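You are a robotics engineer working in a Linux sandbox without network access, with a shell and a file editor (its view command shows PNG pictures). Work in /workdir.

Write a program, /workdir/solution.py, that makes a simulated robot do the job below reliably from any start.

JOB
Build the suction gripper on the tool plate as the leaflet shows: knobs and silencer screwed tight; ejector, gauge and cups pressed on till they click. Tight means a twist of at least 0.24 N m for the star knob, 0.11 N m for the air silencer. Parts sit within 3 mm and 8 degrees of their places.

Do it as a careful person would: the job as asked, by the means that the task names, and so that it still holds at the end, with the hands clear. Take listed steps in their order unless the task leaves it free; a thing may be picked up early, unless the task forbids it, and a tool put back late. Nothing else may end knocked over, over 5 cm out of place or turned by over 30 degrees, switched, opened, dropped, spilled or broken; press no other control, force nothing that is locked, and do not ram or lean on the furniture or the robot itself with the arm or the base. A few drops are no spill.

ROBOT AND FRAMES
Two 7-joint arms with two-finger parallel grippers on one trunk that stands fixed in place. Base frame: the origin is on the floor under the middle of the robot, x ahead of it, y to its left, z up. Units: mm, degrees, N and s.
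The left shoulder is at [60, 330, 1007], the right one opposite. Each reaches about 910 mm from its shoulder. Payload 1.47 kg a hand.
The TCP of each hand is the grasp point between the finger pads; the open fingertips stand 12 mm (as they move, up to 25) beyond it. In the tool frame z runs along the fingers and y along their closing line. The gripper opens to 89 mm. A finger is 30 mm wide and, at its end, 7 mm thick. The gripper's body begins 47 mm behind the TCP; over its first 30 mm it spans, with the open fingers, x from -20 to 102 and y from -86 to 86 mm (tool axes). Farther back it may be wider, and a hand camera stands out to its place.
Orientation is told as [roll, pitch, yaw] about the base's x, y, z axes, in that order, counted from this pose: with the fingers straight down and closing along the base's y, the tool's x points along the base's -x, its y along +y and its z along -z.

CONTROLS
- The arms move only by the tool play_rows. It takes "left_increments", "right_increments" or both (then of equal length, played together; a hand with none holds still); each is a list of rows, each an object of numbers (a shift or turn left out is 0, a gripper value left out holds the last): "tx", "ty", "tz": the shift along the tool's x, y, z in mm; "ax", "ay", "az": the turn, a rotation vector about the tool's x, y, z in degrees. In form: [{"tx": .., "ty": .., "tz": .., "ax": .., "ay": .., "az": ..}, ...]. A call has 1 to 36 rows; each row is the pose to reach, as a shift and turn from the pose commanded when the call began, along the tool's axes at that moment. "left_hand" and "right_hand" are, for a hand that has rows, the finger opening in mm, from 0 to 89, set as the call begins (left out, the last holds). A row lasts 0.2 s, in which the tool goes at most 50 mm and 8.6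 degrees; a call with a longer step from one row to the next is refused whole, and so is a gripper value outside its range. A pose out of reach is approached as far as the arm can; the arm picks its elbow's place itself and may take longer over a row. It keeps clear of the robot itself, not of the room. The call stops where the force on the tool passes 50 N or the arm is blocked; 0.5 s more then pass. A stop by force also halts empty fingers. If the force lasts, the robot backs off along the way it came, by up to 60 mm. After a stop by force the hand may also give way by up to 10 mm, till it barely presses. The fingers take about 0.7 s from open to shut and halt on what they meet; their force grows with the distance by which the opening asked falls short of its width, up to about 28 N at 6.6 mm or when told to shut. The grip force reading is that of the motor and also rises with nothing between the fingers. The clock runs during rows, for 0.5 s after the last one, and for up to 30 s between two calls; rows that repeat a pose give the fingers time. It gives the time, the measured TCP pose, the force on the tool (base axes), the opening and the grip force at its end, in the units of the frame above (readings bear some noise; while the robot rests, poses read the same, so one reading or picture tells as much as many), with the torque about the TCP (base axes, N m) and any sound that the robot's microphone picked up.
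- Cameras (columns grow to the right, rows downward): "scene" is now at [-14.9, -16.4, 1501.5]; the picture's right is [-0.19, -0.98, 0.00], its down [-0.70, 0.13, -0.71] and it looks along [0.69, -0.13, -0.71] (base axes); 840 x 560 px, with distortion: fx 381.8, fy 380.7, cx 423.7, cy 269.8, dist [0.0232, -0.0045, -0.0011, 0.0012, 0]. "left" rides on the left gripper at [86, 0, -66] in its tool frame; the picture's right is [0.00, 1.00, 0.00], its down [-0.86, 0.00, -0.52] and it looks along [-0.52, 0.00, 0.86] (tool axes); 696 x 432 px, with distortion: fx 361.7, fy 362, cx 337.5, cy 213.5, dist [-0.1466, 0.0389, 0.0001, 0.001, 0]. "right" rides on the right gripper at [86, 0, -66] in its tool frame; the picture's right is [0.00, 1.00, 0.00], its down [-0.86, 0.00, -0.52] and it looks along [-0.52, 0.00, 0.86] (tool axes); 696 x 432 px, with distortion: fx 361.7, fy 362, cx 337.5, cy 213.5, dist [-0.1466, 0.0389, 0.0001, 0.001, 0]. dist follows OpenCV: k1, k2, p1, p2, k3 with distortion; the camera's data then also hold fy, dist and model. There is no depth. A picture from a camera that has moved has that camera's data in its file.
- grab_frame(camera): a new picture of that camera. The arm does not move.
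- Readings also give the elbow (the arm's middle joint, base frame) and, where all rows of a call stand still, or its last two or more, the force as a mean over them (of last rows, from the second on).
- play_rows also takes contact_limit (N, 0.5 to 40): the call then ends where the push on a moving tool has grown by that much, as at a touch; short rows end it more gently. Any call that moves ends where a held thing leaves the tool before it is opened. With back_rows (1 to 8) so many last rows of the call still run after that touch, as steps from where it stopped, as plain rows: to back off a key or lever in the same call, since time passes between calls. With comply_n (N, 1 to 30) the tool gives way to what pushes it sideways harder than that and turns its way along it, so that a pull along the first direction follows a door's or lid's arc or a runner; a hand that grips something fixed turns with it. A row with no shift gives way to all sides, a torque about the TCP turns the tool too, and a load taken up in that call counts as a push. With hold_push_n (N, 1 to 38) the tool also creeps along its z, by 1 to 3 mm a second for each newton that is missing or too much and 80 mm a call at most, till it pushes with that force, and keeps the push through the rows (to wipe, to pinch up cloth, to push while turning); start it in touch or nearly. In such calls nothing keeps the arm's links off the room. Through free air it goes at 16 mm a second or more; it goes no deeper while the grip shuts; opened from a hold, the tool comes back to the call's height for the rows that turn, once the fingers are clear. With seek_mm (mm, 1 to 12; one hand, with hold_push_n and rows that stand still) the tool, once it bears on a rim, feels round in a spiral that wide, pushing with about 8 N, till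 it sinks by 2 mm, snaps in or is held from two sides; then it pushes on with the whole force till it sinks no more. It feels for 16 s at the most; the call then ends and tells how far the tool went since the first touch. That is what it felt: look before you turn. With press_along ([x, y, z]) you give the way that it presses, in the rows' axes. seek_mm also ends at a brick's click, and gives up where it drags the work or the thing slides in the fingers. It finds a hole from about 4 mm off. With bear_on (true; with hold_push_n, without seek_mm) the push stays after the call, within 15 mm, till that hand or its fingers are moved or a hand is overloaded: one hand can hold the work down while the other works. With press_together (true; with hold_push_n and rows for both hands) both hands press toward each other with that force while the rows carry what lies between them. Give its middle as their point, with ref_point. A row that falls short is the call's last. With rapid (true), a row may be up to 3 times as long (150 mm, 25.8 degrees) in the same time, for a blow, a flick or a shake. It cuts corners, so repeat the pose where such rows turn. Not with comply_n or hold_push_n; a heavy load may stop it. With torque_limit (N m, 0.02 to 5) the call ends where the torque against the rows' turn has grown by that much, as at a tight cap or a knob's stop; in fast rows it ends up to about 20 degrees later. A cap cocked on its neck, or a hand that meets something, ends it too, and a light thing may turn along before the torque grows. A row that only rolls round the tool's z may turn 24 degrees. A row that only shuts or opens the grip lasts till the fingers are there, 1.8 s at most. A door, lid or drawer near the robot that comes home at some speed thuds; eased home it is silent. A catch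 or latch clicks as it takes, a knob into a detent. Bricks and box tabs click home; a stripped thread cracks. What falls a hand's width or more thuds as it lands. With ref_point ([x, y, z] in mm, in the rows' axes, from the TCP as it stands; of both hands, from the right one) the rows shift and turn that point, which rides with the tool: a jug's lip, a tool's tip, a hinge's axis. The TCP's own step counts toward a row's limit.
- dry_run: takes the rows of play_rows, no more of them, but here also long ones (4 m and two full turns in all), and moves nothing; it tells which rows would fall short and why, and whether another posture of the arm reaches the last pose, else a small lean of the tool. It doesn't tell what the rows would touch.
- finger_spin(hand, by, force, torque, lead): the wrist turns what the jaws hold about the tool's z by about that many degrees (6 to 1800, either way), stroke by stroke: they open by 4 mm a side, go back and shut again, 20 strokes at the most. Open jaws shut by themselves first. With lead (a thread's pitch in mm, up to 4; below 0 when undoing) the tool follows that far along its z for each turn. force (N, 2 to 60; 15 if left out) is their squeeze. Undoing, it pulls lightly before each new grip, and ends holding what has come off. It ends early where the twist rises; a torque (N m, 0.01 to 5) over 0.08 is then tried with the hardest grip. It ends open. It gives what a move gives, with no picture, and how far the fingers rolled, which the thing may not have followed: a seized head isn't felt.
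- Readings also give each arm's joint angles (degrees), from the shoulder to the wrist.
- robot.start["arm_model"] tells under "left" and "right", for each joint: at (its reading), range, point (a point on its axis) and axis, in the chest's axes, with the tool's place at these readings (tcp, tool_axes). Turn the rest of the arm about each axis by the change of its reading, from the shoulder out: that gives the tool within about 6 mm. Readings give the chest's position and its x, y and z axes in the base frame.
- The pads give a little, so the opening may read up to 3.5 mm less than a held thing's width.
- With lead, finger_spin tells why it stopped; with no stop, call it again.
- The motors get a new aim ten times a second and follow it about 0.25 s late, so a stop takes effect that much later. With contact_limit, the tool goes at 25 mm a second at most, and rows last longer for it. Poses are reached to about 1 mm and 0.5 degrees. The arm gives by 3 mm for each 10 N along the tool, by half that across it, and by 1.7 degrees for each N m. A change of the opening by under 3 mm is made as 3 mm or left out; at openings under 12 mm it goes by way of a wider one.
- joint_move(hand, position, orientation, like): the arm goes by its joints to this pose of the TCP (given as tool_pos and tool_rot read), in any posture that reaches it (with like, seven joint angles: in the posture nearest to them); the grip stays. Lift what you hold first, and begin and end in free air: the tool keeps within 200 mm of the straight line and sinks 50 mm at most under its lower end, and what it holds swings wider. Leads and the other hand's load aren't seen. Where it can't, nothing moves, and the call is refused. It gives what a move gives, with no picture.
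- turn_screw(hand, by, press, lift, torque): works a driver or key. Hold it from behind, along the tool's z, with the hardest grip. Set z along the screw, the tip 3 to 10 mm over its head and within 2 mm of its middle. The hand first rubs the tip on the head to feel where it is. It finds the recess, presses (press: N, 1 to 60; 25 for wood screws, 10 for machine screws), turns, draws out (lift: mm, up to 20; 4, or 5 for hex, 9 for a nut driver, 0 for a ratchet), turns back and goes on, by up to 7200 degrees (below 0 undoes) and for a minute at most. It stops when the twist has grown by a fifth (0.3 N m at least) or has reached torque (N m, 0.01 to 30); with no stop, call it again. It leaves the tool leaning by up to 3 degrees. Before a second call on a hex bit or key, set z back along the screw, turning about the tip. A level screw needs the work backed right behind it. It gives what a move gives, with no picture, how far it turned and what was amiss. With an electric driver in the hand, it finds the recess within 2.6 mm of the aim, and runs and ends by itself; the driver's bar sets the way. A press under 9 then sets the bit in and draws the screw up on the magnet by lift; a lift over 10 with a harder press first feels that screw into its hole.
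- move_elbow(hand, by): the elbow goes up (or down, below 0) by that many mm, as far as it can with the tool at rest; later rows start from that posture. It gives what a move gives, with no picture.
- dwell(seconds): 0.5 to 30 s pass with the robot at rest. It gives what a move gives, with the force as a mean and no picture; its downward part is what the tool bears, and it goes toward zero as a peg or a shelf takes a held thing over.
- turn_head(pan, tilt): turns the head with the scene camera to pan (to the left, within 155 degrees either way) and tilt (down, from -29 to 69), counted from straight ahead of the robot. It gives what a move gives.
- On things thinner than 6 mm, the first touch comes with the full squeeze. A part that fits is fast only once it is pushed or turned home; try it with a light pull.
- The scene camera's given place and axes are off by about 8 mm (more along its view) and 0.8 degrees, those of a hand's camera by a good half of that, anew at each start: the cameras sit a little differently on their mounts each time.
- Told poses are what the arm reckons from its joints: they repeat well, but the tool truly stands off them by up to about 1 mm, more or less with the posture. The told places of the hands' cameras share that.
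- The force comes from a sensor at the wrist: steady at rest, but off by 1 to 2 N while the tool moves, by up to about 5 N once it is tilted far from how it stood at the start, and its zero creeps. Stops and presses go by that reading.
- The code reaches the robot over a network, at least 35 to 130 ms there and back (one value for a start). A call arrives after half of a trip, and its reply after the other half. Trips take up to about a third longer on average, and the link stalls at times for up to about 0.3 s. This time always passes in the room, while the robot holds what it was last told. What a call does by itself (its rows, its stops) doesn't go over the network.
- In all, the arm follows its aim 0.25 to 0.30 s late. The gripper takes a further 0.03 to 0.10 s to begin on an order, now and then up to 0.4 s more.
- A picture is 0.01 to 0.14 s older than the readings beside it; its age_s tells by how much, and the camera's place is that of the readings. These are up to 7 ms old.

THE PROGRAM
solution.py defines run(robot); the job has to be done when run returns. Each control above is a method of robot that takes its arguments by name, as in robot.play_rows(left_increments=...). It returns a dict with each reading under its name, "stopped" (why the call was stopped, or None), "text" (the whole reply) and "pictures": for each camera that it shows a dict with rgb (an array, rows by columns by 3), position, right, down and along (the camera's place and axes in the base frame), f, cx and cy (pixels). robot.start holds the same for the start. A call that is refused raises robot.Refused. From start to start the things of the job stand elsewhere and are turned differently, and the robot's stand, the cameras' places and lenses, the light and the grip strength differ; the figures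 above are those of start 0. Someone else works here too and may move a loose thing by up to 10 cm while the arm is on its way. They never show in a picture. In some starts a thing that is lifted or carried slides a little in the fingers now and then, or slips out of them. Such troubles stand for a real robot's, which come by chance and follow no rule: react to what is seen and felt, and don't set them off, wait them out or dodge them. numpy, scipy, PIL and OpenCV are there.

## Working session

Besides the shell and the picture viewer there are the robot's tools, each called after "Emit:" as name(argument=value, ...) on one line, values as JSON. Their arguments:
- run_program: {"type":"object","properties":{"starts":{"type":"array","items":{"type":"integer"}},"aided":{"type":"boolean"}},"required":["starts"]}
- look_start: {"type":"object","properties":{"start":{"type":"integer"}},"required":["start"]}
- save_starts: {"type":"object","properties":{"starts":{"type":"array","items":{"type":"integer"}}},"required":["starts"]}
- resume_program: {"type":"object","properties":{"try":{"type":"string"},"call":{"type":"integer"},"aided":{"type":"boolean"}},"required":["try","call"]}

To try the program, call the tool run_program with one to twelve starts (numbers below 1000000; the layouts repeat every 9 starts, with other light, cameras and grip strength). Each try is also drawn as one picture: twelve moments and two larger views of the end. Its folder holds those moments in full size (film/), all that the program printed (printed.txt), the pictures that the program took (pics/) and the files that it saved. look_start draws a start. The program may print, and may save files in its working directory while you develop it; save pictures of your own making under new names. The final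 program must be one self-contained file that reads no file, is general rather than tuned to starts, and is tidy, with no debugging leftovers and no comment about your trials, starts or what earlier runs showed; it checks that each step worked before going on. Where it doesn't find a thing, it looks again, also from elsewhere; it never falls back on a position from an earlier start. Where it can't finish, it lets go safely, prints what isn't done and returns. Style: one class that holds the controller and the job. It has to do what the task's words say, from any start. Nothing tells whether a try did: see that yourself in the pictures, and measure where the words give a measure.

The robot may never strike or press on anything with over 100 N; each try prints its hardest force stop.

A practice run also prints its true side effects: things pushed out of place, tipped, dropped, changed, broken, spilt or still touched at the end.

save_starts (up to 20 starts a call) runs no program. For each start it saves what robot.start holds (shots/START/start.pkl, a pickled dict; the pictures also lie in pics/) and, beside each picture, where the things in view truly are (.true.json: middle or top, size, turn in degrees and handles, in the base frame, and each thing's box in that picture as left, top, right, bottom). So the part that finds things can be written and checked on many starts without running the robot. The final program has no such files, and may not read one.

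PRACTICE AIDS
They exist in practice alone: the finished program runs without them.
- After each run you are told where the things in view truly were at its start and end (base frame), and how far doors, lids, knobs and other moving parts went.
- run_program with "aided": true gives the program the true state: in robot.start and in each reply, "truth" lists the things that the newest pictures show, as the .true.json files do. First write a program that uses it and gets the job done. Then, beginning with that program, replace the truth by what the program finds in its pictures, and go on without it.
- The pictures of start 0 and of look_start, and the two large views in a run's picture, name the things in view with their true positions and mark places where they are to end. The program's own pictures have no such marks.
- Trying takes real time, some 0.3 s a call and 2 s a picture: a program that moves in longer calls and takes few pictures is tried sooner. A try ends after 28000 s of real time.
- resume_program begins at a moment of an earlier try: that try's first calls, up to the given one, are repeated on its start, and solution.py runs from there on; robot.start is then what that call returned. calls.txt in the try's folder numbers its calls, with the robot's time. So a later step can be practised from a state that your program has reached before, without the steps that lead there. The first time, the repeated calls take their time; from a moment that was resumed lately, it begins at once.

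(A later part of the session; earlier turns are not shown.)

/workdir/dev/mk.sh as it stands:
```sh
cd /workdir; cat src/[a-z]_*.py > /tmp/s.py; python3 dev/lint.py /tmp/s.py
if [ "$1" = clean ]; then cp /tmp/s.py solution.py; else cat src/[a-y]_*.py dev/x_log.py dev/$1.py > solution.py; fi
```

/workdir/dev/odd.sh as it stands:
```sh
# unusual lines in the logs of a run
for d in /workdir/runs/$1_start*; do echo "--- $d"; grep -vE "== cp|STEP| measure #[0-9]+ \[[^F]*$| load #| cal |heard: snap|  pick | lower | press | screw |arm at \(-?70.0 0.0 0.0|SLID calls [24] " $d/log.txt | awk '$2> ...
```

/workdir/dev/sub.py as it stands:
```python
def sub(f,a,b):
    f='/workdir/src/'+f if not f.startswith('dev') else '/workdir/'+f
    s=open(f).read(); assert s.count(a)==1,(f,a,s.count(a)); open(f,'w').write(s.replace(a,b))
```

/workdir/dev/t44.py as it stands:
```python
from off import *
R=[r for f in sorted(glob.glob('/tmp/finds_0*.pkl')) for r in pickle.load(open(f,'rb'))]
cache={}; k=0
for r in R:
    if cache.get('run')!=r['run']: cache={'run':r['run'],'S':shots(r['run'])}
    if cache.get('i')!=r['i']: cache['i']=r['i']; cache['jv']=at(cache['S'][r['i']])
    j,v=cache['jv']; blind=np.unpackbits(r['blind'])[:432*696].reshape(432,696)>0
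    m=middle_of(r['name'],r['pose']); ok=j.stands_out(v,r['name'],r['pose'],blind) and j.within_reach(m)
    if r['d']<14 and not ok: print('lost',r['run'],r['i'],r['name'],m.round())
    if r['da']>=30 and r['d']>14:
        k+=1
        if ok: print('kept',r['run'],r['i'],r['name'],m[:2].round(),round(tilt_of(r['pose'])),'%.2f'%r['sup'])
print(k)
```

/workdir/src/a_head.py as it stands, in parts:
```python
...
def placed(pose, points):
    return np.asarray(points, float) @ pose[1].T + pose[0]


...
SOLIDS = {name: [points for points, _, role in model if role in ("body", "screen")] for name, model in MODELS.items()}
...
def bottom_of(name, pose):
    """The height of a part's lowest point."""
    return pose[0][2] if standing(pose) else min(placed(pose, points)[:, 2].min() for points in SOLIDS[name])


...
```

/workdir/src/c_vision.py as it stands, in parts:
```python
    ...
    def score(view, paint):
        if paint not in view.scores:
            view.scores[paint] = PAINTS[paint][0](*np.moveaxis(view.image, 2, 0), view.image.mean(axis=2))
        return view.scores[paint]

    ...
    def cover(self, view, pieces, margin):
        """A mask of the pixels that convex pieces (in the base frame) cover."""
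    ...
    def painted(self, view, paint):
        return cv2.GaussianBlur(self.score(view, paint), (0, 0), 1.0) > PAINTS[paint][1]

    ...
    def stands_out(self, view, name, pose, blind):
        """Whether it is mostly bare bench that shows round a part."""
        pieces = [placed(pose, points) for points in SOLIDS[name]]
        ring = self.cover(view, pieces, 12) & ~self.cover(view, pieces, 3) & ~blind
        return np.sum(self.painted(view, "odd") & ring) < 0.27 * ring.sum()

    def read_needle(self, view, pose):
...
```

```bash
cd /workdir; cat dev/sub.py; python3 - <<'E'
import sys; sys.path.insert(0,'dev')
from sub import sub
sub('src/c_vision.py','''        """Whether it is mostly bare bench that shows round a part."""
        pieces = [placed(pose, points) for points in SOLIDS[name]]
        ring = self.cover(view, pieces, 12) & ~self.cover(view, pieces, 3) & ~blind
        return np.sum(self.painted(view, "odd") & ring) < 0.27 * ring.sum()
''','''        """Whether it is mostly plain ground that shows round a part, and not the leaflet's warmer paper."""
        pieces = [placed(pose, points) for points in SOLIDS[name]]
        ring = self.cover(view, pieces, 12) & ~self.cover(view, pieces, 3) & ~blind
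        return (np.sum(self.painted(view, "odd") & ring) < 0.27 * ring.sum()
                and (bottom_of(name, pose) > self.bench + 10 or np.median(self.score(view, "red")[ring]) < 0.025))
''')
E
sh dev/mk.sh full; cd dev; cat off.py | head -40; timeout 550 python3 t44.py | awk '{print}' | cut -c1-100 | head -60
```

```text
def sub(f,a,b):
    f='/workdir/src/'+f if not f.startswith('dev') else '/workdir/'+f
    s=open(f).read(); assert s.count(a)==1,(f,a,s.count(a)); open(f,'w').write(s.replace(a,b))
unused globals ['PIN_TOP', '_', 'lobe', 'skeleton']
import sys,pickle,json,glob,time,copy; sys.path.insert(0,'/workdir/dev')
from mont import mont
exec(''.join(open(f).read() for f in sorted(glob.glob('/workdir/src/[a-y]_*.py'))))
np.set_printoptions(precision=2,suppress=True,linewidth=170)
def shots(run): return pickle.load(open('/workdir/runs/'+run+'/shots.pkl','rb'))
class FakeRobot:
    Refused=RuntimeError
    start={h+k:v for h in('left','right') for k,v in(('_tool_pos',[0,0,0]),('_tool_rot',[0,0,0]))}
    start['arm_model']=pickle.load(open('/workdir/shots/0/start.pkl','rb'))['arm_model']
def at(s):
    j=GripperBuilder(FakeRobot()); j.mount=s['mount']; j.plates=s['plates']; j.hand=s['cam']; j.load=copy.deepcopy(s['load'])
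    j.loose=[Thing(*t) if isinstance(t,tuple) else Thing(t.name,t.pose) for t in s['loose']]; j.fitted=list(s['fitted']); j.aim={s['cam']:s['tool']}; j.tumbled=set(s.get('tumbled',()))
    j.state={s['cam']+'_finger_gap':s['gap']}
    rgb=cv2.imdecode(s['jpg'],1)[:,:,::-1]
    v=j.make_view(s['cam'],dict(s,rgb=rgb),s['tool'],s['gap']); v.rgb=rgb
    return j,v
def canvas(v,sc=2): return cv2.resize((255*np.clip(v.image/1.7,0,1)**0.7).astype(np.uint8),None,fx=sc,fy=sc,interpolation=cv2.INTER_CUBIC)
def dots(im,px,sc,col,r=0):
    for a in px:
        x,y=((a+.5)*sc-.5).round().astype(int)
        if 0<=x<im.shape[1] and 0<=y<im.shape[0]: cv2.circle(im,(int(x),int(y)),r,col,-1)
def proj(j,v,P): return j.pixels(v,j.flatten(j.camera(v),np.atleast_2d(P)))
def draw(j,v,items,sc=2,im=None):
    im=canvas(v,sc) if im is None else im
    for model,pose in items:
        for sp,a,n,p in j.outline(v,model,pose): dots(im,a,sc,(255,0,255),1 if sc>2 else 0)
    return im
GB=GripperBuilder(FakeRobot())
kept 029_start10 13 gauge [897. -99.] 90 0.64
kept 029_start10 15 arm [747. 249.] 0 0.72
kept 029_start10 17 gauge [897. -99.] 90 0.58
kept 029_start15 13 silencer [735. 123.] 90 0.77
kept 030_start19 14 knob [888. -88.] 90 0.57
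kept 030_start19 27 knob [889. -77.] 90 0.56
kept 030_start20 5 gauge [858.  23.] 90 0.60
kept 030_start20 13 gauge [910. 166.] 50 0.56
kept 030_start20 27 gauge [915. 180.] 90 0.56
kept 030_start20 27 gauge [891. 132.] 90 0.56
kept 030_start20 32 silencer [898. 133.] 90 0.59
kept 030_start22 15 gauge [727. 236.] 90 0.65
kept 030_start23 5 gauge [893. -63.] 90 0.55
kept 030_start23 35 gauge [908.  98.] 50 0.57
kept 030_start24 13 gauge [741. 120.] 90 0.78
kept 030_start26 23 cup [ 461. -176.] 87 0.81
kept 030_start27 13 silencer [754. 175.] 90 0.64
kept 030_start28 5 cup [904. -71.] 87 0.61
kept 030_start28 5 silencer [893. -94.] 90 0.58
kept 030_start28 6 knob [895. -77.] 90 0.64
kept 030_start28 13 gauge [ 897. -101.] 90 0.66
kept 030_start28 17 gauge [ 897. -101.] 90 0.64
kept 030_start28 20 cup [903. -71.] 87 0.62
kept 030_start28 23 gauge [ 929. -251.] 50 0.58
84Traceback (most recent call last):
  File "<stdin>", line 3, in <module>
  File "/workdir/dev/sub.py", line 3, in sub
    s=open(f).read(); assert s.count(a)==1,(f,a,s.count(a)); open(f,'w').write(s.replace(a,b))
      ~~~~^^^
FileNotFoundError: [Errno 2] No such file or directory: '/workdir/src/src/c_vision.py'
```

```bash
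cd /workdir; python3 - <<'E'
import sys; sys.path.insert(0,'dev')
from sub import sub
sub('c_vision.py','''        """Whether it is mostly bare bench that shows round a part."""
        pieces = [placed(pose, points) for points in SOLIDS[name]]
        ring = self.cover(view, pieces, 12) & ~self.cover(view, pieces, 3) & ~blind
        return np.sum(self.painted(view, "odd") & ring) < 0.27 * ring.sum()
''','''        """Whether it is mostly plain ground that shows round a part, and not the leaflet's warmer paper."""
        pieces = [placed(pose, points) for points in SOLIDS[name]]
        ring = self.cover(view, pieces, 12) & ~self.cover(view, pieces, 3) & ~blind
        return (np.sum(self.painted(view, "odd") & ring) < 0.27 * ring.sum()
                and (bottom_of(name, pose) > self.bench + 10 or np.median(self.score(view, "red")[ring]) < 0.025))
''')
E
sh dev/mk.sh full; cd dev; timeout 550 python3 t44.py | awk '{print}' | cut -c1-100 | head -60
```

```text
unused globals ['PIN_TOP', '_', 'lobe', 'skeleton']
kept 029_start10 15 arm [747. 249.] 0 0.72
kept 029_start15 13 silencer [735. 123.] 90 0.77
kept 030_start22 15 gauge [727. 236.] 90 0.65
kept 030_start24 13 gauge [741. 120.] 90 0.78
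kept 030_start26 23 cup [ 461. -176.] 87 0.81
kept 030_start27 13 silencer [754. 175.] 90 0.64
84
```

Emit:
run_program(starts=[21,28,23,30,31,32,33,34,35,36,37,38], aided=true)

```text
start 21: the program ran to its end; ended at 1498 s after 938 calls; force stops 0; side effects: none; picture: runs/031_start21/film.png
truly, at the start (base frame, mm): cup arm middle [702.0, 125.0, 778.0], turned 12.0 degrees; guide bush middle [535.0, -188.0, 748.0], turned 98.0 degrees; coil spring middle [676.0, -184.0, 753.0], turned 75.0 degrees; guide bush middle [588.0, -189.0, 748.0], turned 64.0 degrees; coil spring middle [532.0, -236.0, 753.0], turned 113.0 degrees; cup arm middle [736.0, 249.0, 778.0], turned 9.0 degrees; guide bush middle [513.0, -282.0, 748.0], turned 71.0 degrees; coil spring middle [564.0, -301.0, 753.0], turned 117.0 degrees; guide bush middle [678.0, -453.0, 748.0], turned 68.0 degrees; coil spring middle [519.0, -382.0, 753.0], turned 54.0 degrees; star knob middle [544.0, 235.0, 751.0], turned 56.0 degrees; suction cup middle [735.0, -236.0, 760.0], turned 92.0 degrees; suction cup middle [704.0, -334.0, 760.0], turned 87.0 degrees; star knob middle [564.0, 421.0, 751.0], turned 114.0 degrees; suction cup middle [738.0, -155.0, 760.0], turned 64.0 degrees; suction cup middle [787.0, -345.0, 760.0], turned 97.0 degrees
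truly, at the end (base frame, mm): cup arm middle [780.0, -19.0, 823.0], turned -90.0 degrees; guide bush middle [641.0, -117.0, 814.0], turned 109.0 degrees; coil spring middle [641.0, -117.0, 835.0], turned 45.0 degrees; guide bush middle [640.0, 77.0, 814.0], turned 94.0 degrees; coil spring middle [780.0, 78.0, 835.0], turned 134.0 degrees; cup arm middle [640.0, -20.0, 823.0], turned -90.0 degrees; guide bush middle [781.0, -117.0, 814.0], turned 81.0 degrees; coil spring middle [781.0, -116.0, 835.0], turned 127.0 degrees; guide bush middle [780.0, 78.0, 814.0], turned 106.0 degrees; coil spring middle [641.0, 77.0, 835.0], turned 95.0 degrees; star knob middle [640.0, -20.0, 812.0], turned 47.0 degrees; suction cup middle [640.0, -117.0, 868.0], turned 102.0 degrees; suction cup middle [780.0, 78.0, 868.0], turned 113.0 degrees; star knob middle [780.0, -20.0, 812.0], turned 77.0 degrees; suction cup middle [640.0, 77.0, 868.0], turned 120.0 degrees; suction cup middle [780.0, -116.0, 868.0], turned 117.0 degrees
Trouble: a part slipped out of the fingers.
The suction gripper is built.

start 28: the program ran to its end; ended at 1460 s after 896 calls; force stops 0; side effects: none; picture: runs/031_start28/film.png
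truly, at the start (base frame, mm): cup arm middle [674.0, 128.0, 778.0], turned -29.0 degrees; guide bush middle [638.0, -148.0, 748.0], turned 60.0 degrees; coil spring middle [638.0, -204.0, 753.0], turned 57.0 degrees; guide bush middle [525.0, -154.0, 748.0], turned 55.0 degrees; coil spring middle [629.0, -289.0, 753.0], turned 124.0 degrees; cup arm middle [791.0, 247.0, 778.0], turned -3.0 degrees; guide bush middle [555.0, -216.0, 748.0], turned 66.0 degrees; coil spring middle [582.0, -286.0, 753.0], turned 59.0 degrees; guide bush middle [673.0, -405.0, 748.0], turned 111.0 degrees; coil spring middle [649.0, -334.0, 753.0], turned 53.0 degrees; star knob middle [578.0, 243.0, 751.0], turned 89.0 degrees; suction cup middle [717.0, -162.0, 760.0], turned 63.0 degrees; suction cup middle [735.0, -250.0, 760.0], turned 101.0 degrees; star knob middle [568.0, 319.0, 751.0], turned 109.0 degrees; suction cup middle [800.0, -220.0, 760.0], turned 90.0 degrees; suction cup middle [734.0, -355.0, 760.0], turned 100.0 degrees
truly, at the end (base frame, mm): cup arm middle [780.0, -20.0, 823.0], turned -90.0 degrees; guide bush middle [640.0, -117.0, 814.0], turned 1.0 degrees; coil spring middle [781.0, 78.0, 835.0], turned 77.0 degrees; guide bush middle [781.0, 77.0, 814.0], turned 64.0 degrees; coil spring middle [781.0, -117.0, 835.0], turned 155.0 degrees; cup arm middle [640.0, -20.0, 823.0], turned -90.0 degrees; guide bush middle [781.0, -117.0, 814.0], turned 76.0 degrees; coil spring middle [641.0, -117.0, 835.0], turned 69.0 degrees; guide bush middle [640.0, 77.0, 814.0], turned 151.0 degrees; coil spring middle [640.0, 77.0, 835.0], turned 82.0 degrees; star knob middle [780.0, -20.0, 812.0], turned 78.0 degrees; suction cup middle [640.0, -117.0, 868.0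], turned 23.0 degrees; suction cup middle [640.0, 77.0, 868.0], turned 132.0 degrees; star knob middle [640.0, -20.0, 812.0], turned 79.0 degrees; suction cup middle [780.0, 77.0, 868.0], turned 109.0 degrees; suction cup middle [780.0, -117.0, 868.0], turned 121.0 degrees
The suction gripper is built.

start 23: the program ran to its end; ended at 1542 s after 921 calls; force stops 0; side effects: none; picture: runs/031_start23/film.png
truly, at the start (base frame, mm): cup arm middle [674.0, 141.0, 778.0], turned 17.0 degrees; guide bush middle [585.0, -191.0, 748.0], turned 103.0 degrees; coil spring middle [563.0, -114.0, 753.0], turned 82.0 degrees; guide bush middle [573.0, -273.0, 748.0], turned 56.0 degrees; coil spring middle [743.0, -263.0, 753.0], turned 54.0 degrees; cup arm middle [681.0, 245.0, 778.0], turned -4.0 degrees; guide bush middle [530.0, -284.0, 748.0], turned 58.0 degrees; coil spring middle [629.0, -267.0, 753.0], turned 100.0 degrees; guide bush middle [571.0, -378.0, 748.0], turned 96.0 degrees; coil spring middle [631.0, -429.0, 753.0], turned 93.0 degrees; star knob middle [544.0, 335.0, 751.0], turned 95.0 degrees; suction cup middle [712.0, -161.0, 760.0], turned 108.0 degrees; suction cup middle [690.0, -347.0, 760.0], turned 93.0 degrees; star knob middle [576.0, 396.0, 751.0], turned 74.0 degrees; suction cup middle [817.0, -121.0, 760.0], turned 107.0 degrees; suction cup middle [765.0, -359.0, 760.0], turned 61.0 degrees
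truly, at the end (base frame, mm): cup arm middle [780.0, -20.0, 823.0], turned -90.0 degrees; guide bush middle [640.0, -117.0, 814.0], turned 113.0 degrees; coil spring middle [779.0, 77.0, 835.0], turned 82.0 degrees; guide bush middle [779.0, 77.0, 814.0], turned 76.0 degrees; coil spring middle [641.0, 77.0, 835.0], turned 64.0 degrees; cup arm middle [640.0, -20.0, 823.0], turned -90.0 degrees; guide bush middle [781.0, -117.0, 814.0], turned 67.0 degrees; coil spring middle [781.0, -116.0, 835.0], turned 109.0 degrees; guide bush middle [641.0, 77.0, 814.0], turned 146.0 degrees; coil spring middle [641.0, -117.0, 835.0], turned 102.0 degrees; star knob middle [780.0, -20.0, 812.0], turned 54.0 degrees; suction cup middle [640.0, -117.0, 868.0], turned 69.0 degrees; suction cup middle [779.0, 77.0, 868.0], turned 123.0 degrees; star knob middle [640.0, -20.0, 812.0], turned 48.0 degrees; suction cup middle [640.0, 77.0, 868.0], turned 119.0 degrees; suction cup middle [781.0, -117.0, 868.0], turned 81.0 degrees
The suction gripper is built.

start 30: the program ran to its end; ended at 1566 s after 913 calls; force stops 0; side effects: none; picture: runs/031_start30/film.png
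truly, at the start (base frame, mm): cup arm middle [702.0, 125.0, 778.0], turned 12.0 degrees; guide bush middle [534.0, -189.0, 748.0], turned 98.0 degrees; coil spring middle [676.0, -185.0, 753.0], turned 75.0 degrees; guide bush middle [588.0, -189.0, 748.0], turned 64.0 degrees; coil spring middle [532.0, -236.0, 753.0], turned 113.0 degrees; cup arm middle [736.0, 248.0, 778.0], turned 9.0 degrees; guide bush middle [513.0, -282.0, 748.0], turned 71.0 degrees; coil spring middle [564.0, -301.0, 753.0], turned 117.0 degrees; guide bush middle [678.0, -453.0, 748.0], turned 68.0 degrees; coil spring middle [519.0, -382.0, 753.0], turned 54.0 degrees; star knob middle [544.0, 235.0, 751.0], turned 56.0 degrees; suction cup middle [735.0, -236.0, 760.0], turned 92.0 degrees; suction cup middle [704.0, -335.0, 760.0], turned 87.0 degrees; star knob middle [564.0, 421.0, 751.0], turned 114.0 degrees; suction cup middle [738.0, -155.0, 760.0], turned 64.0 degrees; suction cup middle [787.0, -345.0, 760.0], turned 97.0 degrees
truly, at the end (base frame, mm): cup arm middle [780.0, -20.0, 823.0], turned -90.0 degrees; guide bush middle [641.0, -117.0, 814.0], turned 108.0 degrees; coil spring middle [641.0, -117.0, 835.0], turned 65.0 degrees; guide bush middle [641.0, 77.0, 814.0], turned 89.0 degrees; coil spring middle [780.0, 78.0, 835.0], turned 134.0 degrees; cup arm middle [640.0, -20.0, 823.0], turned -90.0 degrees; guide bush middle [781.0, -117.0, 814.0], turned 81.0 degrees; coil spring middle [781.0, -116.0, 835.0], turned 137.0 degrees; guide bush middle [779.0, 77.0, 814.0], turned 107.0 degrees; coil spring middle [640.0, 78.0, 835.0], turned 94.0 degrees; star knob middle [640.0, -20.0, 812.0], turned 46.0 degrees; suction cup middle [640.0, -117.0, 868.0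], turned 102.0 degrees; suction cup middle [779.0, 77.0, 868.0], turned 116.0 degrees; star knob middle [780.0, -20.0, 812.0], turned 77.0 degrees; suction cup middle [640.0, 77.0, 868.0], turned 113.0 degrees; suction cup middle [781.0, -117.0, 868.0], turned 118.0 degrees
The suction gripper is built.

start 31: the program ran to its end; ended at 1620 s after 989 calls; force stops 0; side effects: none; picture: runs/031_start31/film.png
truly, at the start (base frame, mm): cup arm middle [732.0, 144.0, 778.0], turned -4.0 degrees; guide bush middle [625.0, -95.0, 748.0], turned 120.0 degrees; coil spring middle [621.0, -211.0, 753.0], turned 121.0 degrees; guide bush middle [593.0, -146.0, 748.0], turned 100.0 degrees; coil spring middle [555.0, -143.0, 753.0], turned 67.0 degrees; cup arm middle [828.0, 246.0, 778.0], turned 5.0 degrees; guide bush middle [512.0, -328.0, 748.0], turned 95.0 degrees; coil spring middle [648.0, -318.0, 753.0], turned 74.0 degrees; guide bush middle [597.0, -285.0, 748.0], turned 106.0 degrees; coil spring middle [599.0, -352.0, 753.0], turned 65.0 degrees; star knob middle [594.0, 269.0, 751.0], turned 121.0 degrees; suction cup middle [698.0, -154.0, 760.0], turned 94.0 degrees; suction cup middle [697.0, -255.0, 760.0], turned 80.0 degrees; star knob middle [521.0, 332.0, 751.0], turned 87.0 degrees; suction cup middle [786.0, -200.0, 760.0], turned 91.0 degrees; suction cup middle [740.0, -358.0, 760.0], turned 77.0 degrees
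truly, at the end (base frame, mm): cup arm middle [780.0, -19.0, 823.0], turned -90.0 degrees; guide bush middle [780.0, -116.0, 814.0], turned 101.0 degrees; coil spring middle [640.0, 77.0, 835.0], turned 131.0 degrees; guide bush middle [640.0, -116.0, 814.0], turned 120.0 degrees; coil spring middle [780.0, 78.0, 835.0], turned 77.0 degrees; cup arm middle [640.0, -19.0, 823.0], turned -90.0 degrees; guide bush middle [780.0, 77.0, 814.0], turned 125.0 degrees; coil spring middle [780.0, -116.0, 835.0], turned 90.0 degrees; guide bush middle [640.0, 78.0, 814.0], turned 135.0 degrees; coil spring middle [640.0, -117.0, 835.0], turned 75.0 degrees; star knob middle [780.0, -20.0, 812.0], turned 114.0 degrees; suction cup middle [640.0, 78.0, 868.0], turned 63.0 degrees; suction cup middle [780.0, -116.0, 868.0], turned 90.0 degrees; star knob middle [640.0, -20.0, 812.0], turned 47.0 degrees; suction cup middle [640.0, -116.0, 868.0], turned -79.0 degrees; suction cup middle [780.0, 78.0, 868.0], turned 108.0 degrees
Trouble: a part slipped out of the fingers.
Trouble: a part slipped out of the fingers.
The suction gripper is built.

start 32: the program ran to its end; ended at 1498 s after 911 calls; force stops 0; side effects: none; picture: runs/031_start32/film.png
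truly, at the start (base frame, mm): cup arm middle [674.0, 141.0, 778.0], turned 17.0 degrees; guide bush middle [585.0, -191.0, 748.0], turned 103.0 degrees; coil spring middle [563.0, -114.0, 753.0], turned 82.0 degrees; guide bush middle [573.0, -273.0, 748.0], turned 56.0 degrees; coil spring middle [743.0, -263.0, 753.0], turned 54.0 degrees; cup arm middle [681.0, 245.0, 778.0], turned -4.0 degrees; guide bush middle [530.0, -284.0, 748.0], turned 58.0 degrees; coil spring middle [629.0, -267.0, 753.0], turned 100.0 degrees; guide bush middle [571.0, -378.0, 748.0], turned 96.0 degrees; coil spring middle [631.0, -429.0, 753.0], turned 93.0 degrees; star knob middle [544.0, 335.0, 751.0], turned 95.0 degrees; suction cup middle [712.0, -161.0, 760.0], turned 108.0 degrees; suction cup middle [690.0, -347.0, 760.0], turned 93.0 degrees; star knob middle [576.0, 396.0, 751.0], turned 74.0 degrees; suction cup middle [817.0, -121.0, 760.0], turned 107.0 degrees; suction cup middle [765.0, -359.0, 760.0], turned 61.0 degrees
truly, at the end (base frame, mm): cup arm middle [780.0, -19.0, 823.0], turned -90.0 degrees; guide bush middle [640.0, -117.0, 814.0], turned 113.0 degrees; coil spring middle [780.0, -116.0, 835.0], turned 82.0 degrees; guide bush middle [781.0, 78.0, 814.0], turned 76.0 degrees; coil spring middle [640.0, -116.0, 835.0], turned 64.0 degrees; cup arm middle [640.0, -20.0, 823.0], turned -90.0 degrees; guide bush middle [780.0, -117.0, 814.0], turned 68.0 degrees; coil spring middle [640.0, 78.0, 835.0], turned 107.0 degrees; guide bush middle [640.0, 77.0, 814.0], turned 146.0 degrees; coil spring middle [780.0, 78.0, 835.0], turned 133.0 degrees; star knob middle [780.0, -20.0, 812.0], turned 88.0 degrees; suction cup middle [640.0, -117.0,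 868.0], turned 69.0 degrees; suction cup middle [780.0, 78.0, 868.0], turned 123.0 degrees; star knob middle [640.0, -20.0, 812.0], turned 47.0 degrees; suction cup middle [780.0, -116.0, 868.0], turned 98.0 degrees; suction cup middle [640.0, 77.0, 868.0], turned 96.0 degrees
The suction gripper is built.

start 33: the program ran to its end; ended at 2147 s after 1411 calls; force stops 0; side effects: none; picture: runs/031_start33/film.png
truly, at the start (base frame, mm): cup arm middle [638.0, 132.0, 778.0], turned -10.0 degrees; guide bush middle [599.0, -76.0, 748.0], turned 63.0 degrees; coil spring middle [531.0, -65.0, 753.0], turned 50.0 degrees; guide bush middle [653.0, -142.0, 748.0], turned 79.0 degrees; coil spring middle [549.0, -166.0, 753.0], turned 88.0 degrees; cup arm middle [731.0, 219.0, 778.0], turned 1.0 degrees; guide bush middle [584.0, -204.0, 748.0], turned 116.0 degrees; coil spring middle [702.0, -203.0, 753.0], turned 84.0 degrees; guide bush middle [539.0, -372.0, 748.0], turned 72.0 degrees; coil spring middle [555.0, -278.0, 753.0], turned 118.0 degrees; star knob middle [533.0, 296.0, 751.0], turned 118.0 degrees; suction cup middle [715.0, -147.0, 760.0], turned 103.0 degrees; suction cup middle [701.0, -258.0, 760.0], turned 90.0 degrees; star knob middle [716.0, 285.0, 751.0], turned 77.0 degrees; suction cup middle [804.0, -239.0, 760.0], turned 107.0 degrees; suction cup middle [743.0, -343.0, 760.0], turned 70.0 degrees
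truly, at the end (base frame, mm): cup arm middle [780.0, -20.0, 823.0], turned -90.0 degrees; guide bush middle [640.0, 77.0, 814.0], turned 106.0 degrees; coil spring middle [780.0, 78.0, 835.0], turned 50.0 degrees; guide bush middle [641.0, -117.0, 814.0], turned 0.0 degrees; coil spring middle [780.0, -116.0, 835.0], turned 79.0 degrees; cup arm middle [640.0, -20.0, 823.0], turned -90.0 degrees; guide bush middle [781.0, -116.0, 814.0], turned 106.0 degrees; coil spring middle [640.0, -116.0, 835.0], turned 115.0 degrees; guide bush middle [780.0, 78.0, 814.0], turned 102.0 degrees; coil spring middle [639.0, 77.0, 835.0], turned 136.0 degrees; star knob middle [640.0, -20.0, 812.0], turned 100.0 degrees; suction cup middle [780.0, 77.0, 868.0], turned 123.0 degrees; suction cup middle [639.0, 77.0, 868.0], turned 99.0 degrees; star knob middle [780.0, -20.0, 812.0], turned 56.0 degrees; suction cup middle [640.0, -117.0, 868.0], turned 102.0 degrees; suction cup middle [780.0, -117.0, 868.0], turned 79.0 degrees
Trouble: a part slipped out of the fingers.
The suction gripper is built.

start 34: the program ran to its end; ended at 1521 s after 897 calls; force stops 0; side effects: none; picture: runs/031_start34/film.png
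truly, at the start (base frame, mm): cup arm middle [719.0, 122.0, 778.0], turned 18.0 degrees; guide bush middle [638.0, -168.0, 748.0], turned 74.0 degrees; coil spring middle [725.0, -136.0, 753.0], turned 92.0 degrees; guide bush middle [570.0, -157.0, 748.0], turned 74.0 degrees; coil spring middle [602.0, -255.0, 753.0], turned 76.0 degrees; cup arm middle [696.0, 241.0, 778.0], turned 2.0 degrees; guide bush middle [525.0, -281.0, 748.0], turned 100.0 degrees; coil spring middle [575.0, -205.0, 753.0], turned 118.0 degrees; guide bush middle [561.0, -352.0, 748.0], turned 80.0 degrees; coil spring middle [568.0, -310.0, 753.0], turned 59.0 degrees; star knob middle [598.0, 329.0, 751.0], turned 74.0 degrees; suction cup middle [705.0, -203.0, 760.0], turned 91.0 degrees; suction cup middle [687.0, -273.0, 760.0], turned 80.0 degrees; star knob middle [584.0, 390.0, 751.0], turned 106.0 degrees; suction cup middle [773.0, -221.0, 760.0], turned 92.0 degrees; suction cup middle [701.0, -368.0, 760.0], turned 116.0 degrees
truly, at the end (base frame, mm): cup arm middle [780.0, -20.0, 823.0], turned -90.0 degrees; guide bush middle [641.0, -117.0, 814.0], turned 35.0 degrees; coil spring middle [641.0, -117.0, 835.0], turned 52.0 degrees; guide bush middle [781.0, -117.0, 814.0], turned 73.0 degrees; coil spring middle [779.0, 78.0, 835.0], turned 97.0 degrees; cup arm middle [640.0, -20.0, 823.0], turned -90.0 degrees; guide bush middle [779.0, 77.0, 814.0], turned 120.0 degrees; coil spring middle [640.0, 78.0, 835.0], turned 138.0 degrees; guide bush middle [640.0, 77.0, 814.0], turned 111.0 degrees; coil spring middle [781.0, -117.0, 835.0], turned 69.0 degrees; star knob middle [640.0, -20.0, 812.0], turned 36.0 degrees; suction cup middle [640.0, -117.0, 868.0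], turned 92.0 degrees; suction cup middle [640.0, 77.0, 868.0], turned 120.0 degrees; star knob middle [780.0, -20.0, 812.0], turned 81.0 degrees; suction cup middle [781.0, -117.0, 868.0], turned 101.0 degrees; suction cup middle [779.0, 77.0, 868.0], turned 147.0 degrees
The suction gripper is built.

start 35: the program ran to its end; ended at 1495 s after 920 calls; force stops 0; side effects: none; picture: runs/031_start35/film.png
truly, at the start (base frame, mm): cup arm middle [686.0, 136.0, 778.0], turned 16.0 degrees; guide bush middle [543.0, -136.0, 748.0], turned 80.0 degrees; coil spring middle [643.0, -145.0, 753.0], turned 80.0 degrees; guide bush middle [558.0, -273.0, 748.0], turned 108.0 degrees; coil spring middle [522.0, -223.0, 753.0], turned 57.0 degrees; cup arm middle [701.0, 243.0, 778.0], turned 2.0 degrees; guide bush middle [520.0, -269.0, 748.0], turned 82.0 degrees; coil spring middle [648.0, -326.0, 753.0], turned 86.0 degrees; guide bush middle [686.0, -364.0, 748.0], turned 101.0 degrees; coil spring middle [564.0, -337.0, 753.0], turned 75.0 degrees; star knob middle [525.0, 259.0, 751.0], turned 69.0 degrees; suction cup middle [744.0, -144.0, 760.0], turned 82.0 degrees; suction cup middle [584.0, -196.0, 760.0], turned 78.0 degrees; star knob middle [580.0, 396.0, 751.0], turned 84.0 degrees; suction cup middle [690.0, -251.0, 760.0], turned 108.0 degrees; suction cup middle [785.0, -309.0, 760.0], turned 56.0 degrees
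truly, at the end (base frame, mm): cup arm middle [780.0, -20.0, 823.0], turned -90.0 degrees; guide bush middle [780.0, 78.0, 814.0], turned 90.0 degrees; coil spring middle [640.0, -116.0, 835.0], turned 35.0 degrees; guide bush middle [640.0, 77.0, 814.0], turned 139.0 degrees; coil spring middle [640.0, 77.0, 835.0], turned 67.0 degrees; cup arm middle [640.0, -20.0, 823.0], turned -90.0 degrees; guide bush middle [780.0, -116.0, 814.0], turned 102.0 degrees; coil spring middle [781.0, 78.0, 835.0], turned 115.0 degrees; guide bush middle [641.0, -117.0, 814.0], turned 141.0 degrees; coil spring middle [780.0, -117.0, 835.0], turned 95.0 degrees; star knob middle [780.0, -20.0, 812.0], turned 36.0 degrees; suction cup middle [640.0, 77.0, 868.0], turned 111.0 degrees; suction cup middle [640.0, -117.0, 868.0], turned 88.0 degrees; star knob middle [640.0, -20.0, 812.0], turned 47.0 degrees; suction cup middle [780.0, -117.0, 868.0], turned 119.0 degrees; suction cup middle [780.0, 77.0, 868.0], turned 86.0 degrees
The suction gripper is built.

start 36: the program ran to its end; ended at 1709 s after 1038 calls; force stops 0; side effects: none; picture: runs/031_start36/film.png
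truly, at the start (base frame, mm): cup arm middle [673.0, 124.0, 778.0], turned 30.0 degrees; guide bush middle [611.0, -167.0, 748.0], turned 86.0 degrees; coil spring middle [611.0, -103.0, 753.0], turned 106.0 degrees; guide bush middle [550.0, -179.0, 748.0], turned 103.0 degrees; coil spring middle [529.0, -226.0, 753.0], turned 95.0 degrees; cup arm middle [750.0, 245.0, 778.0], turned -3.0 degrees; guide bush middle [530.0, -301.0, 748.0], turned 67.0 degrees; coil spring middle [656.0, -265.0, 753.0], turned 64.0 degrees; guide bush middle [550.0, -356.0, 748.0], turned 119.0 degrees; coil spring middle [749.0, -297.0, 753.0], turned 79.0 degrees; star knob middle [532.0, 306.0, 751.0], turned 61.0 degrees; suction cup middle [739.0, -249.0, 760.0], turned 88.0 degrees; suction cup middle [587.0, -254.0, 760.0], turned 85.0 degrees; star knob middle [544.0, 388.0, 751.0], turned 120.0 degrees; suction cup middle [700.0, -155.0, 760.0], turned 113.0 degrees; suction cup middle [719.0, -365.0, 760.0], turned 117.0 degrees
truly, at the end (base frame, mm): cup arm middle [780.0, -20.0, 823.0], turned -90.0 degrees; guide bush middle [641.0, -117.0, 814.0], turned 57.0 degrees; coil spring middle [640.0, 77.0, 835.0], turned 106.0 degrees; guide bush middle [640.0, 77.0, 814.0], turned 153.0 degrees; coil spring middle [780.0, 78.0, 835.0], turned 125.0 degrees; cup arm middle [640.0, -20.0, 823.0], turned -90.0 degrees; guide bush middle [781.0, -117.0, 814.0], turned 87.0 degrees; coil spring middle [781.0, -116.0, 835.0], turned 74.0 degrees; guide bush middle [780.0, 78.0, 814.0], turned 148.0 degrees; coil spring middle [640.0, -117.0, 835.0], turned 10.0 degrees; star knob middle [640.0, -20.0, 812.0], turned 21.0 degrees; suction cup middle [640.0, 77.0,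 868.0], turned 119.0 degrees; suction cup middle [779.0, 77.0, 868.0], turned 106.0 degrees; star knob middle [780.0, -20.0, 812.0], turned 80.0 degrees; suction cup middle [640.0, -117.0, 868.0], turned 64.0 degrees; suction cup middle [780.0, -117.0, 868.0], turned 139.0 degrees
Trouble: the arm is not seated.
Trouble: the arm is not seated.
The suction gripper is built.

start 37: the program ran to its end; ended at 1534 s after 902 calls; force stops 0; side effects: none; picture: runs/031_start37/film.png
truly, at the start (base frame, mm): cup arm middle [674.0, 128.0, 778.0], turned -29.0 degrees; guide bush middle [638.0, -148.0, 748.0], turned 60.0 degrees; coil spring middle [638.0, -204.0, 753.0], turned 57.0 degrees; guide bush middle [525.0, -154.0, 748.0], turned 55.0 degrees; coil spring middle [629.0, -289.0, 753.0], turned 124.0 degrees; cup arm middle [791.0, 247.0, 778.0], turned -3.0 degrees; guide bush middle [555.0, -216.0, 748.0], turned 66.0 degrees; coil spring middle [582.0, -286.0, 753.0], turned 59.0 degrees; guide bush middle [673.0, -405.0, 748.0], turned 111.0 degrees; coil spring middle [649.0, -334.0, 753.0], turned 53.0 degrees; star knob middle [578.0, 243.0, 751.0], turned 89.0 degrees; suction cup middle [717.0, -162.0, 760.0], turned 63.0 degrees; suction cup middle [735.0, -250.0, 760.0], turned 101.0 degrees; star knob middle [568.0, 319.0, 751.0], turned 109.0 degrees; suction cup middle [800.0, -220.0, 760.0], turned 90.0 degrees; suction cup middle [734.0, -355.0, 760.0], turned 100.0 degrees
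truly, at the end (base frame, mm): cup arm middle [780.0, -20.0, 823.0], turned -90.0 degrees; guide bush middle [640.0, -117.0, 814.0], turned 3.0 degrees; coil spring middle [780.0, 77.0, 835.0], turned 67.0 degrees; guide bush middle [780.0, 77.0, 814.0], turned 65.0 degrees; coil spring middle [780.0, -116.0, 835.0], turned 134.0 degrees; cup arm middle [640.0, -20.0, 823.0], turned -90.0 degrees; guide bush middle [780.0, -117.0, 814.0], turned 76.0 degrees; coil spring middle [640.0, -116.0, 835.0], turned 79.0 degrees; guide bush middle [640.0, 77.0, 814.0], turned 170.0 degrees; coil spring middle [641.0, 78.0, 835.0], turned 73.0 degrees; star knob middle [780.0, -20.0, 812.0], turned 81.0 degrees; suction cup middle [640.0, -117.0, 868.0], turned 22.0 degrees; suction cup middle [640.0, 77.0, 868.0], turned 121.0 degrees; star knob middle [640.0, -20.0, 812.0], turned 72.0 degrees; suction cup middle [780.0, 77.0, 868.0], turned 110.0 degrees; suction cup middle [780.0, -117.0, 868.0], turned 121.0 degrees
The suction gripper is built.

start 38: the program ran to its end; ended at 1401 s after 876 calls; force stops 0; side effects: none; picture: runs/031_start38/film.png
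truly, at the start (base frame, mm): cup arm middle [671.0, 156.0, 778.0], turned 14.0 degrees; guide bush middle [527.0, -222.0, 748.0], turned 58.0 degrees; coil spring middle [693.0, -228.0, 753.0], turned 82.0 degrees; guide bush middle [694.0, -169.0, 748.0], turned 74.0 degrees; coil spring middle [623.0, -261.0, 753.0], turned 111.0 degrees; cup arm middle [666.0, 237.0, 778.0], turned 2.0 degrees; guide bush middle [571.0, -281.0, 748.0], turned 111.0 degrees; coil spring middle [522.0, -304.0, 753.0], turned 69.0 degrees; guide bush middle [578.0, -388.0, 748.0], turned 58.0 degrees; coil spring middle [753.0, -376.0, 753.0], turned 102.0 degrees; star knob middle [626.0, 320.0, 751.0], turned 74.0 degrees; suction cup middle [591.0, -127.0, 760.0], turned 127.0 degrees; suction cup middle [730.0, -290.0, 760.0], turned 100.0 degrees; star knob middle [542.0, 355.0, 751.0], turned 79.0 degrees; suction cup middle [780.0, -210.0, 760.0], turned 112.0 degrees; suction cup middle [824.0, -325.0, 760.0], turned 72.0 degrees
truly, at the end (base frame, mm): cup arm middle [780.0, -19.0, 823.0], turned -90.0 degrees; guide bush middle [781.0, 78.0, 814.0], turned 77.0 degrees; coil spring middle [781.0, 78.0, 835.0], turned 92.0 degrees; guide bush middle [640.0, -116.0, 814.0], turned 34.0 degrees; coil spring middle [780.0, -116.0, 835.0], turned 121.0 degrees; cup arm middle [640.0, -19.0, 823.0], turned -90.0 degrees; guide bush middle [640.0, 78.0, 814.0], turned 140.0 degrees; coil spring middle [640.0, 78.0, 835.0], turned 89.0 degrees; guide bush middle [780.0, -117.0, 814.0], turned 90.0 degrees; coil spring middle [640.0, -116.0, 835.0], turned 124.0 degrees; star knob middle [640.0, -20.0, 812.0], turned 50.0 degrees; suction cup middle [640.0, 78.0, 868.0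], turned 157.0 degrees; suction cup middle [779.0, -116.0, 868.0], turned 119.0 degrees; star knob middle [780.0, -20.0, 812.0], turned 51.0 degrees; suction cup middle [640.0, -116.0, 868.0], turned 73.0 degrees; suction cup middle [781.0, 78.0, 868.0], turned 103.0 degrees
Trouble: a part slipped out of the fingers.
The suction gripper is built.
```

```bash
cd /workdir; cp -r src src_v4; sh dev/odd.sh 031 170 | grep -vE "route: tried|SWING.*by run|FAILED hd|SWING.*by work" | head -230
```

```text
--- /workdir/runs/031_start21
  84   113   SHIFT cup (737.9 -154.8 739.5 y0 t0) right hd 0 tilt 30 room 9.4  #20
  94   125    grasp True gap 37.3
  94   125    set down (541.8 -490.1 739.5 y0 t0)
  98   134      felt after 21.8 of 32.0 F [ 0.1 -0.1  0.2]
  99   135      felt after 1.0 of 10.0 F [ 0.1 -0.1  0. ]
 105   143   notice #22 0.2s +cup[ 543 -491] missing {}
 181   252    ! ['stopped in row 5 (left hand): the held thing left the tool; the commanded pose is now the measured one'] [723.  224.4 820.4] by travel travel
Trouble: a part slipped out of the fingers.
 186   257   notice #34 0.6s +arm[738 251] missing {}
The suction gripper is built.
 938  1498 END real 1238 cpu 28
--- /workdir/runs/031_start23
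  87   114   SHIFT cup (819.2 -121.6 740.6 y0 t0) right hd 50 tilt 45 room 5.6  #21
  97   128    grasp True gap 36.7
  97   128    set down (561.3 -488.8 740.6 y-50 t0)
 102   140      felt after 21.8 of 32.0 F [ 0.  -0.1  0.1]
 103   142      felt after 1.2 of 10.0 F [-0.2 -0.2  0.2]
 109   149   notice #23 0.2s +cup[ 562 -487] missing {}
 149   207    MISPREDICTED [-31  28  51 116 -46  21  27] [-118  -24  137  116   47   20  -40]
 208   301   notice #38 0.2s -knob[543 335] missing {'knob': 1}
 209   302   PICK FAILED None 44.3
 213   307   notice #39 2.5s +knob[530 383] missing {}
The suction gripper is built.
 921  1542 END real 1267 cpu 30
--- /workdir/runs/031_start28
  68    86   notice #23 0.9s +bush[ 525 -154] missing {}
The suction gripper is built.
 896  1460 END real 1212 cpu 33
--- /workdir/runs/031_start30
  86   119   SHIFT cup (739.3 -157.4 742.1 y0 t0) right hd 0 tilt 30 room 9.9  #20
  96   132    grasp True gap 37.1
  96   132    set down (539.8 -490.9 742.1 y0 t0)
 100   141      felt after 22.3 of 32.0 F [-0.1  0.   0.3]
 101   143      felt after 1.0 of 10.0 F [0.  0.5 0.7]
 107   151   notice #22 0.2s +cup[ 540 -491] missing {}
 174   279      SLID calls 10 rise 0.1
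The suction gripper is built.
 913  1566 END real 1276 cpu 24
--- /workdir/runs/031_start31
  84   113   SHIFT bush (625.4 -93.8 740.4 y0 t0) right hd 60 tilt 45 room 3.5 slant #21
  95   126    grasp True gap 18.9
  96   127    set down (540.5 -489.7 740.4 y-60 t0)
 100   140      felt after 22.3 of 32.0 F [ 0.1 -0.2  0.2]
 101   141      felt after 0.6 of 10.0 F [-0.3 -0.3  0.5]
 107   149   notice #23 0.1s +bush[ 541 -489] missing {}
 178   246    ! ['stopped in row 5 (left hand): the held thing left the tool; the commanded pose is now the measured one'] [754.8 235.  808.9] by travel travel
Trouble: a part slipped out of the fingers.
 183   251   notice #35 0.6s +arm[829 248] missing {}
 850  1423    ! ['heard: thud', 'stopped in row 11 (right hand): the held thing left the tool; the commanded pose is now the measured one'] [ 748.2 -141.5  951.5] by trav
Trouble: a part slipped out of the fingers.
 855  1429   notice #100 0.2s +cup[ 803 -215]t180 missing {}
 886  1469   SHIFT cup (802.7 -215.1 779.9 y0 t180) right hd 10 tilt 30 room 8.3  #105
 896  1481    grasp True gap 37.5
 896  1481    set down (540.4 -209.7 779.9 y-10 t180)
 900  1489      felt after 22.2 of 32.0 F [-0.2 -0.1  1.2]
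 901  1490      felt after 0.1 of 10.0 F [-0.6  0.2  1.9]
 907  1498   notice #107 0.7s +cup[ 542 -210]t180 missing {}
 910  1503   TIP cup (541.3 -210.5 779.9 y0 t180) right hd -10 tilt -15 room 20.2  #108
 918  1516    grasp True gap 37.3
 920  1522      felt after 4.2 of 20.0 F [0.5 0.1 2. ]
 921  1523      felt after 0.4 of 10.0 F [1.1 0.2 2.5]
 927  1531   notice #110 0.7s +cup[ 540 -211]t87 missing {}
 930  1536   TIP cup (521.4 -208.3 762.2 y80 t87) right hd -10 tilt -24 room 21.7  #111
 938  1554    grasp True gap 37.3
 940  1560      felt after 0.5 of 20.0 F [0.2 0.2 1.4]
 941  1561      felt after 0.3 of 10.0 F [ 0.5 -0.2  1.2]
 947  1570   notice #113 0.7s +cup[ 542 -212] missing {}
The suction gripper is built.
 989  1620 END real 1319 cpu 45
--- /workdir/runs/031_start32
  85   112   SHIFT cup (817.1 -121.2 739.9 y0 t0) right hd 50 tilt 45 room 4.8  #20
  95   123    grasp True gap 37.2
  95   123    set down (540.5 -489.7 739.9 y-50 t0)
 100   136      felt after 21.9 of 32.0 F [0.8 0.5 0.3]
 101   137      felt after 1.2 of 10.0 F [-0.1  0.1  1. ]
 107   145   notice #22 0.2s +cup[ 542 -490] missing {}
The suction gripper is built.
 911  1498 END real 1236 cpu 26
--- /workdir/runs/031_start33
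  89   123   SHIFT cup (714.4 -146.5 740.2 y0 t0) right hd 30 tilt 30 room 12.3  #21
  99   136    grasp True gap 37.2
  99   136    set down (542.8 -490.0 740.2 y-30 t0)
 103   145      felt after 21.9 of 32.0 F [-1.3 -1.1 -0.5]
 104   146      felt after 0.5 of 10.0 F [-1.2 -1.  -0.7]
 110   154   notice #23 0.1s +cup[ 543 -491] missing {}
 168   254    MISPREDICTED [-58 -23  53 135  38  33 -30] [-122   27  123  135  -41   34   27]
1229  1878    ! ['stopped in row 9 (right hand): the held thing left the tool; the commanded pose is now the measured one'] [ 781.9 -150.9  924.2] by travel travel
Trouble: a part slipped out of the fingers.
1237  1890    grasp False gap 54.0
1237  1890    REGAIN False
1240  1893   notice #92 0.3s +cup[ 722 -199]t180 missing {}
1307  1978   SHIFT cup (721.7 -198.8 779.7 y0 t180) right hd 50 tilt 30 room 11.1  #101
1317  1992    grasp True gap 38.0
1317  1992    set down (540.8 -190.0 779.7 y-50 t180)
1321  1999      felt after 21.9 of 32.0 F [-1.7 -1.3 -0.6]
1322  2000      felt after 0.5 of 10.0 F [-2.2 -0.8 -0.4]
1328  2012   notice #103 0.9s +cup[ 541 -189]t180 missing {}
1331  2016   TIP cup (540.8 -189.1 779.7 y0 t180) right hd -20 tilt -15 room 11.4  #104
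1341  2037    grasp True gap 37.6
1343  2043      felt after 5.2 of 20.0 F [ 0.3 -2.4 -1.5]
1344  2044      felt after 0.6 of 10.0 F [ 0.2 -2.4 -1. ]
1350  2054   notice #106 0.8s +cup[ 538 -191]t87 missing {}
1353  2059   TIP cup (520.6 -184.1 761.9 y69 t87) right hd -21 tilt -24 room 15.0  #107
1364  2082    grasp True gap 37.2
1366  2087      felt after 1.1 of 20.0 F [-0.3 -2.3 -1.5]
1367  2089      felt after 0.7 of 10.0 F [-0.5 -2.3 -1.2]
1373  2098   notice #109 0.9s +cup[ 541 -191] missing {}
The suction gripper is built.
1411  2147 END real 1700 cpu 44
--- /workdir/runs/031_start34
  54    72   notice #18 0.5s +ejector[683 400] -ejector[688 340] missing {}
  55    74   PICK FAILED None 36.8
 619  1160      felt after 43.6 of 45.0 F [-0.3 -0.2  1.4]
 620  1161    grasp False gap 28.1
 621  1162   PICK FAILED None 28.1
The suction gripper is built.
 897  1521 END real 1257 cpu 28
--- /workdir/runs/031_start35
  83   108   SHIFT cup (744.9 -143.4 739.7 y0 t0) right hd 20 tilt 30 room 9.7  #20
  93   120    grasp True gap 37.1
  93   120    set down (562.3 -449.8 739.7 y-20 t0)
  97   129      felt after 21.8 of 32.0 F [ 1.1 -0.1 -1.9]
  98   130      felt after 0.8 of 10.0 F [ 1.1 -0.2 -1.3]
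 104   137   notice #22 0.2s +cup[ 563 -451] missing {}
 194   258   notice #37 0.1s -knob[581 397] missing {'knob': 1}
 195   259   PICK FAILED None 43.5
 199   263   notice #38 1.0s +knob[562 331] missing {}
The suction gripper is built.
 920  1495 END real 1256 cpu 30
--- /workdir/runs/031_start36
 138   199    arm at (72.8 2.5 -7.9 y-90 t3) #28 (72.8 2.5 -7.9 y-90 t3) 0.84
 163   234    arm at (73.0 -1.9 -9.6 y-91 t3) #31 (73.0 -1.9 -9.6 y-91 t3) 0.87
Trouble: the arm is not seated.
 195   288    arm at (73.7 -0.1 -10.5 y-90 t1) #34 (73.7 -0.1 -10.5 y-90 t1) 0.81
 221   330    arm at (73.6 -0.7 -10.7 y-90 t0) #37 (73.6 -0.7 -10.7 y-90 t0) 0.80
 245   363    arm at (73.5 -1.1 -9.6 y-90 t1) #40 (73.5 -1.1 -9.6 y-90 t1) 0.82
Trouble: the arm is not seated.
 273   401    arm at (73.4 -1.1 -10.2 y-91 t2) #43 (73.4 -1.1 -10.2 y-91 t2) 0.83
 301   447    arm at (73.4 -1.6 -8.6 y-91 t2) #46 (73.4 -1.6 -8.6 y-91 t2) 0.84
The suction gripper is built.
1038  1709 END real 1349 cpu 34
--- /workdir/runs/031_start37
 142   203    arm at (73.8 -2.0 -8.8 y-91 t3) #27 (73.8 -2.0 -8.8 y-91 t3) 0.87
 169   263      SLID calls 8 rise 1.0
The suction gripper is built.
 902  1534 END real 1242 cpu 29
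--- /workdir/runs/031_start38
 549   985    ! ['stopped in row 4 (right hand): the held thing left the tool; the commanded pose is now the measured one'] [ 593.4 -359.4  792.5] by travel travel
Trouble: a part slipped out of the fingers.
 554   991   notice #56 0.3s +bush[ 578 -393] missing {}
The suction gripper is built.
 876  1401 END real 1172 cpu 26
```

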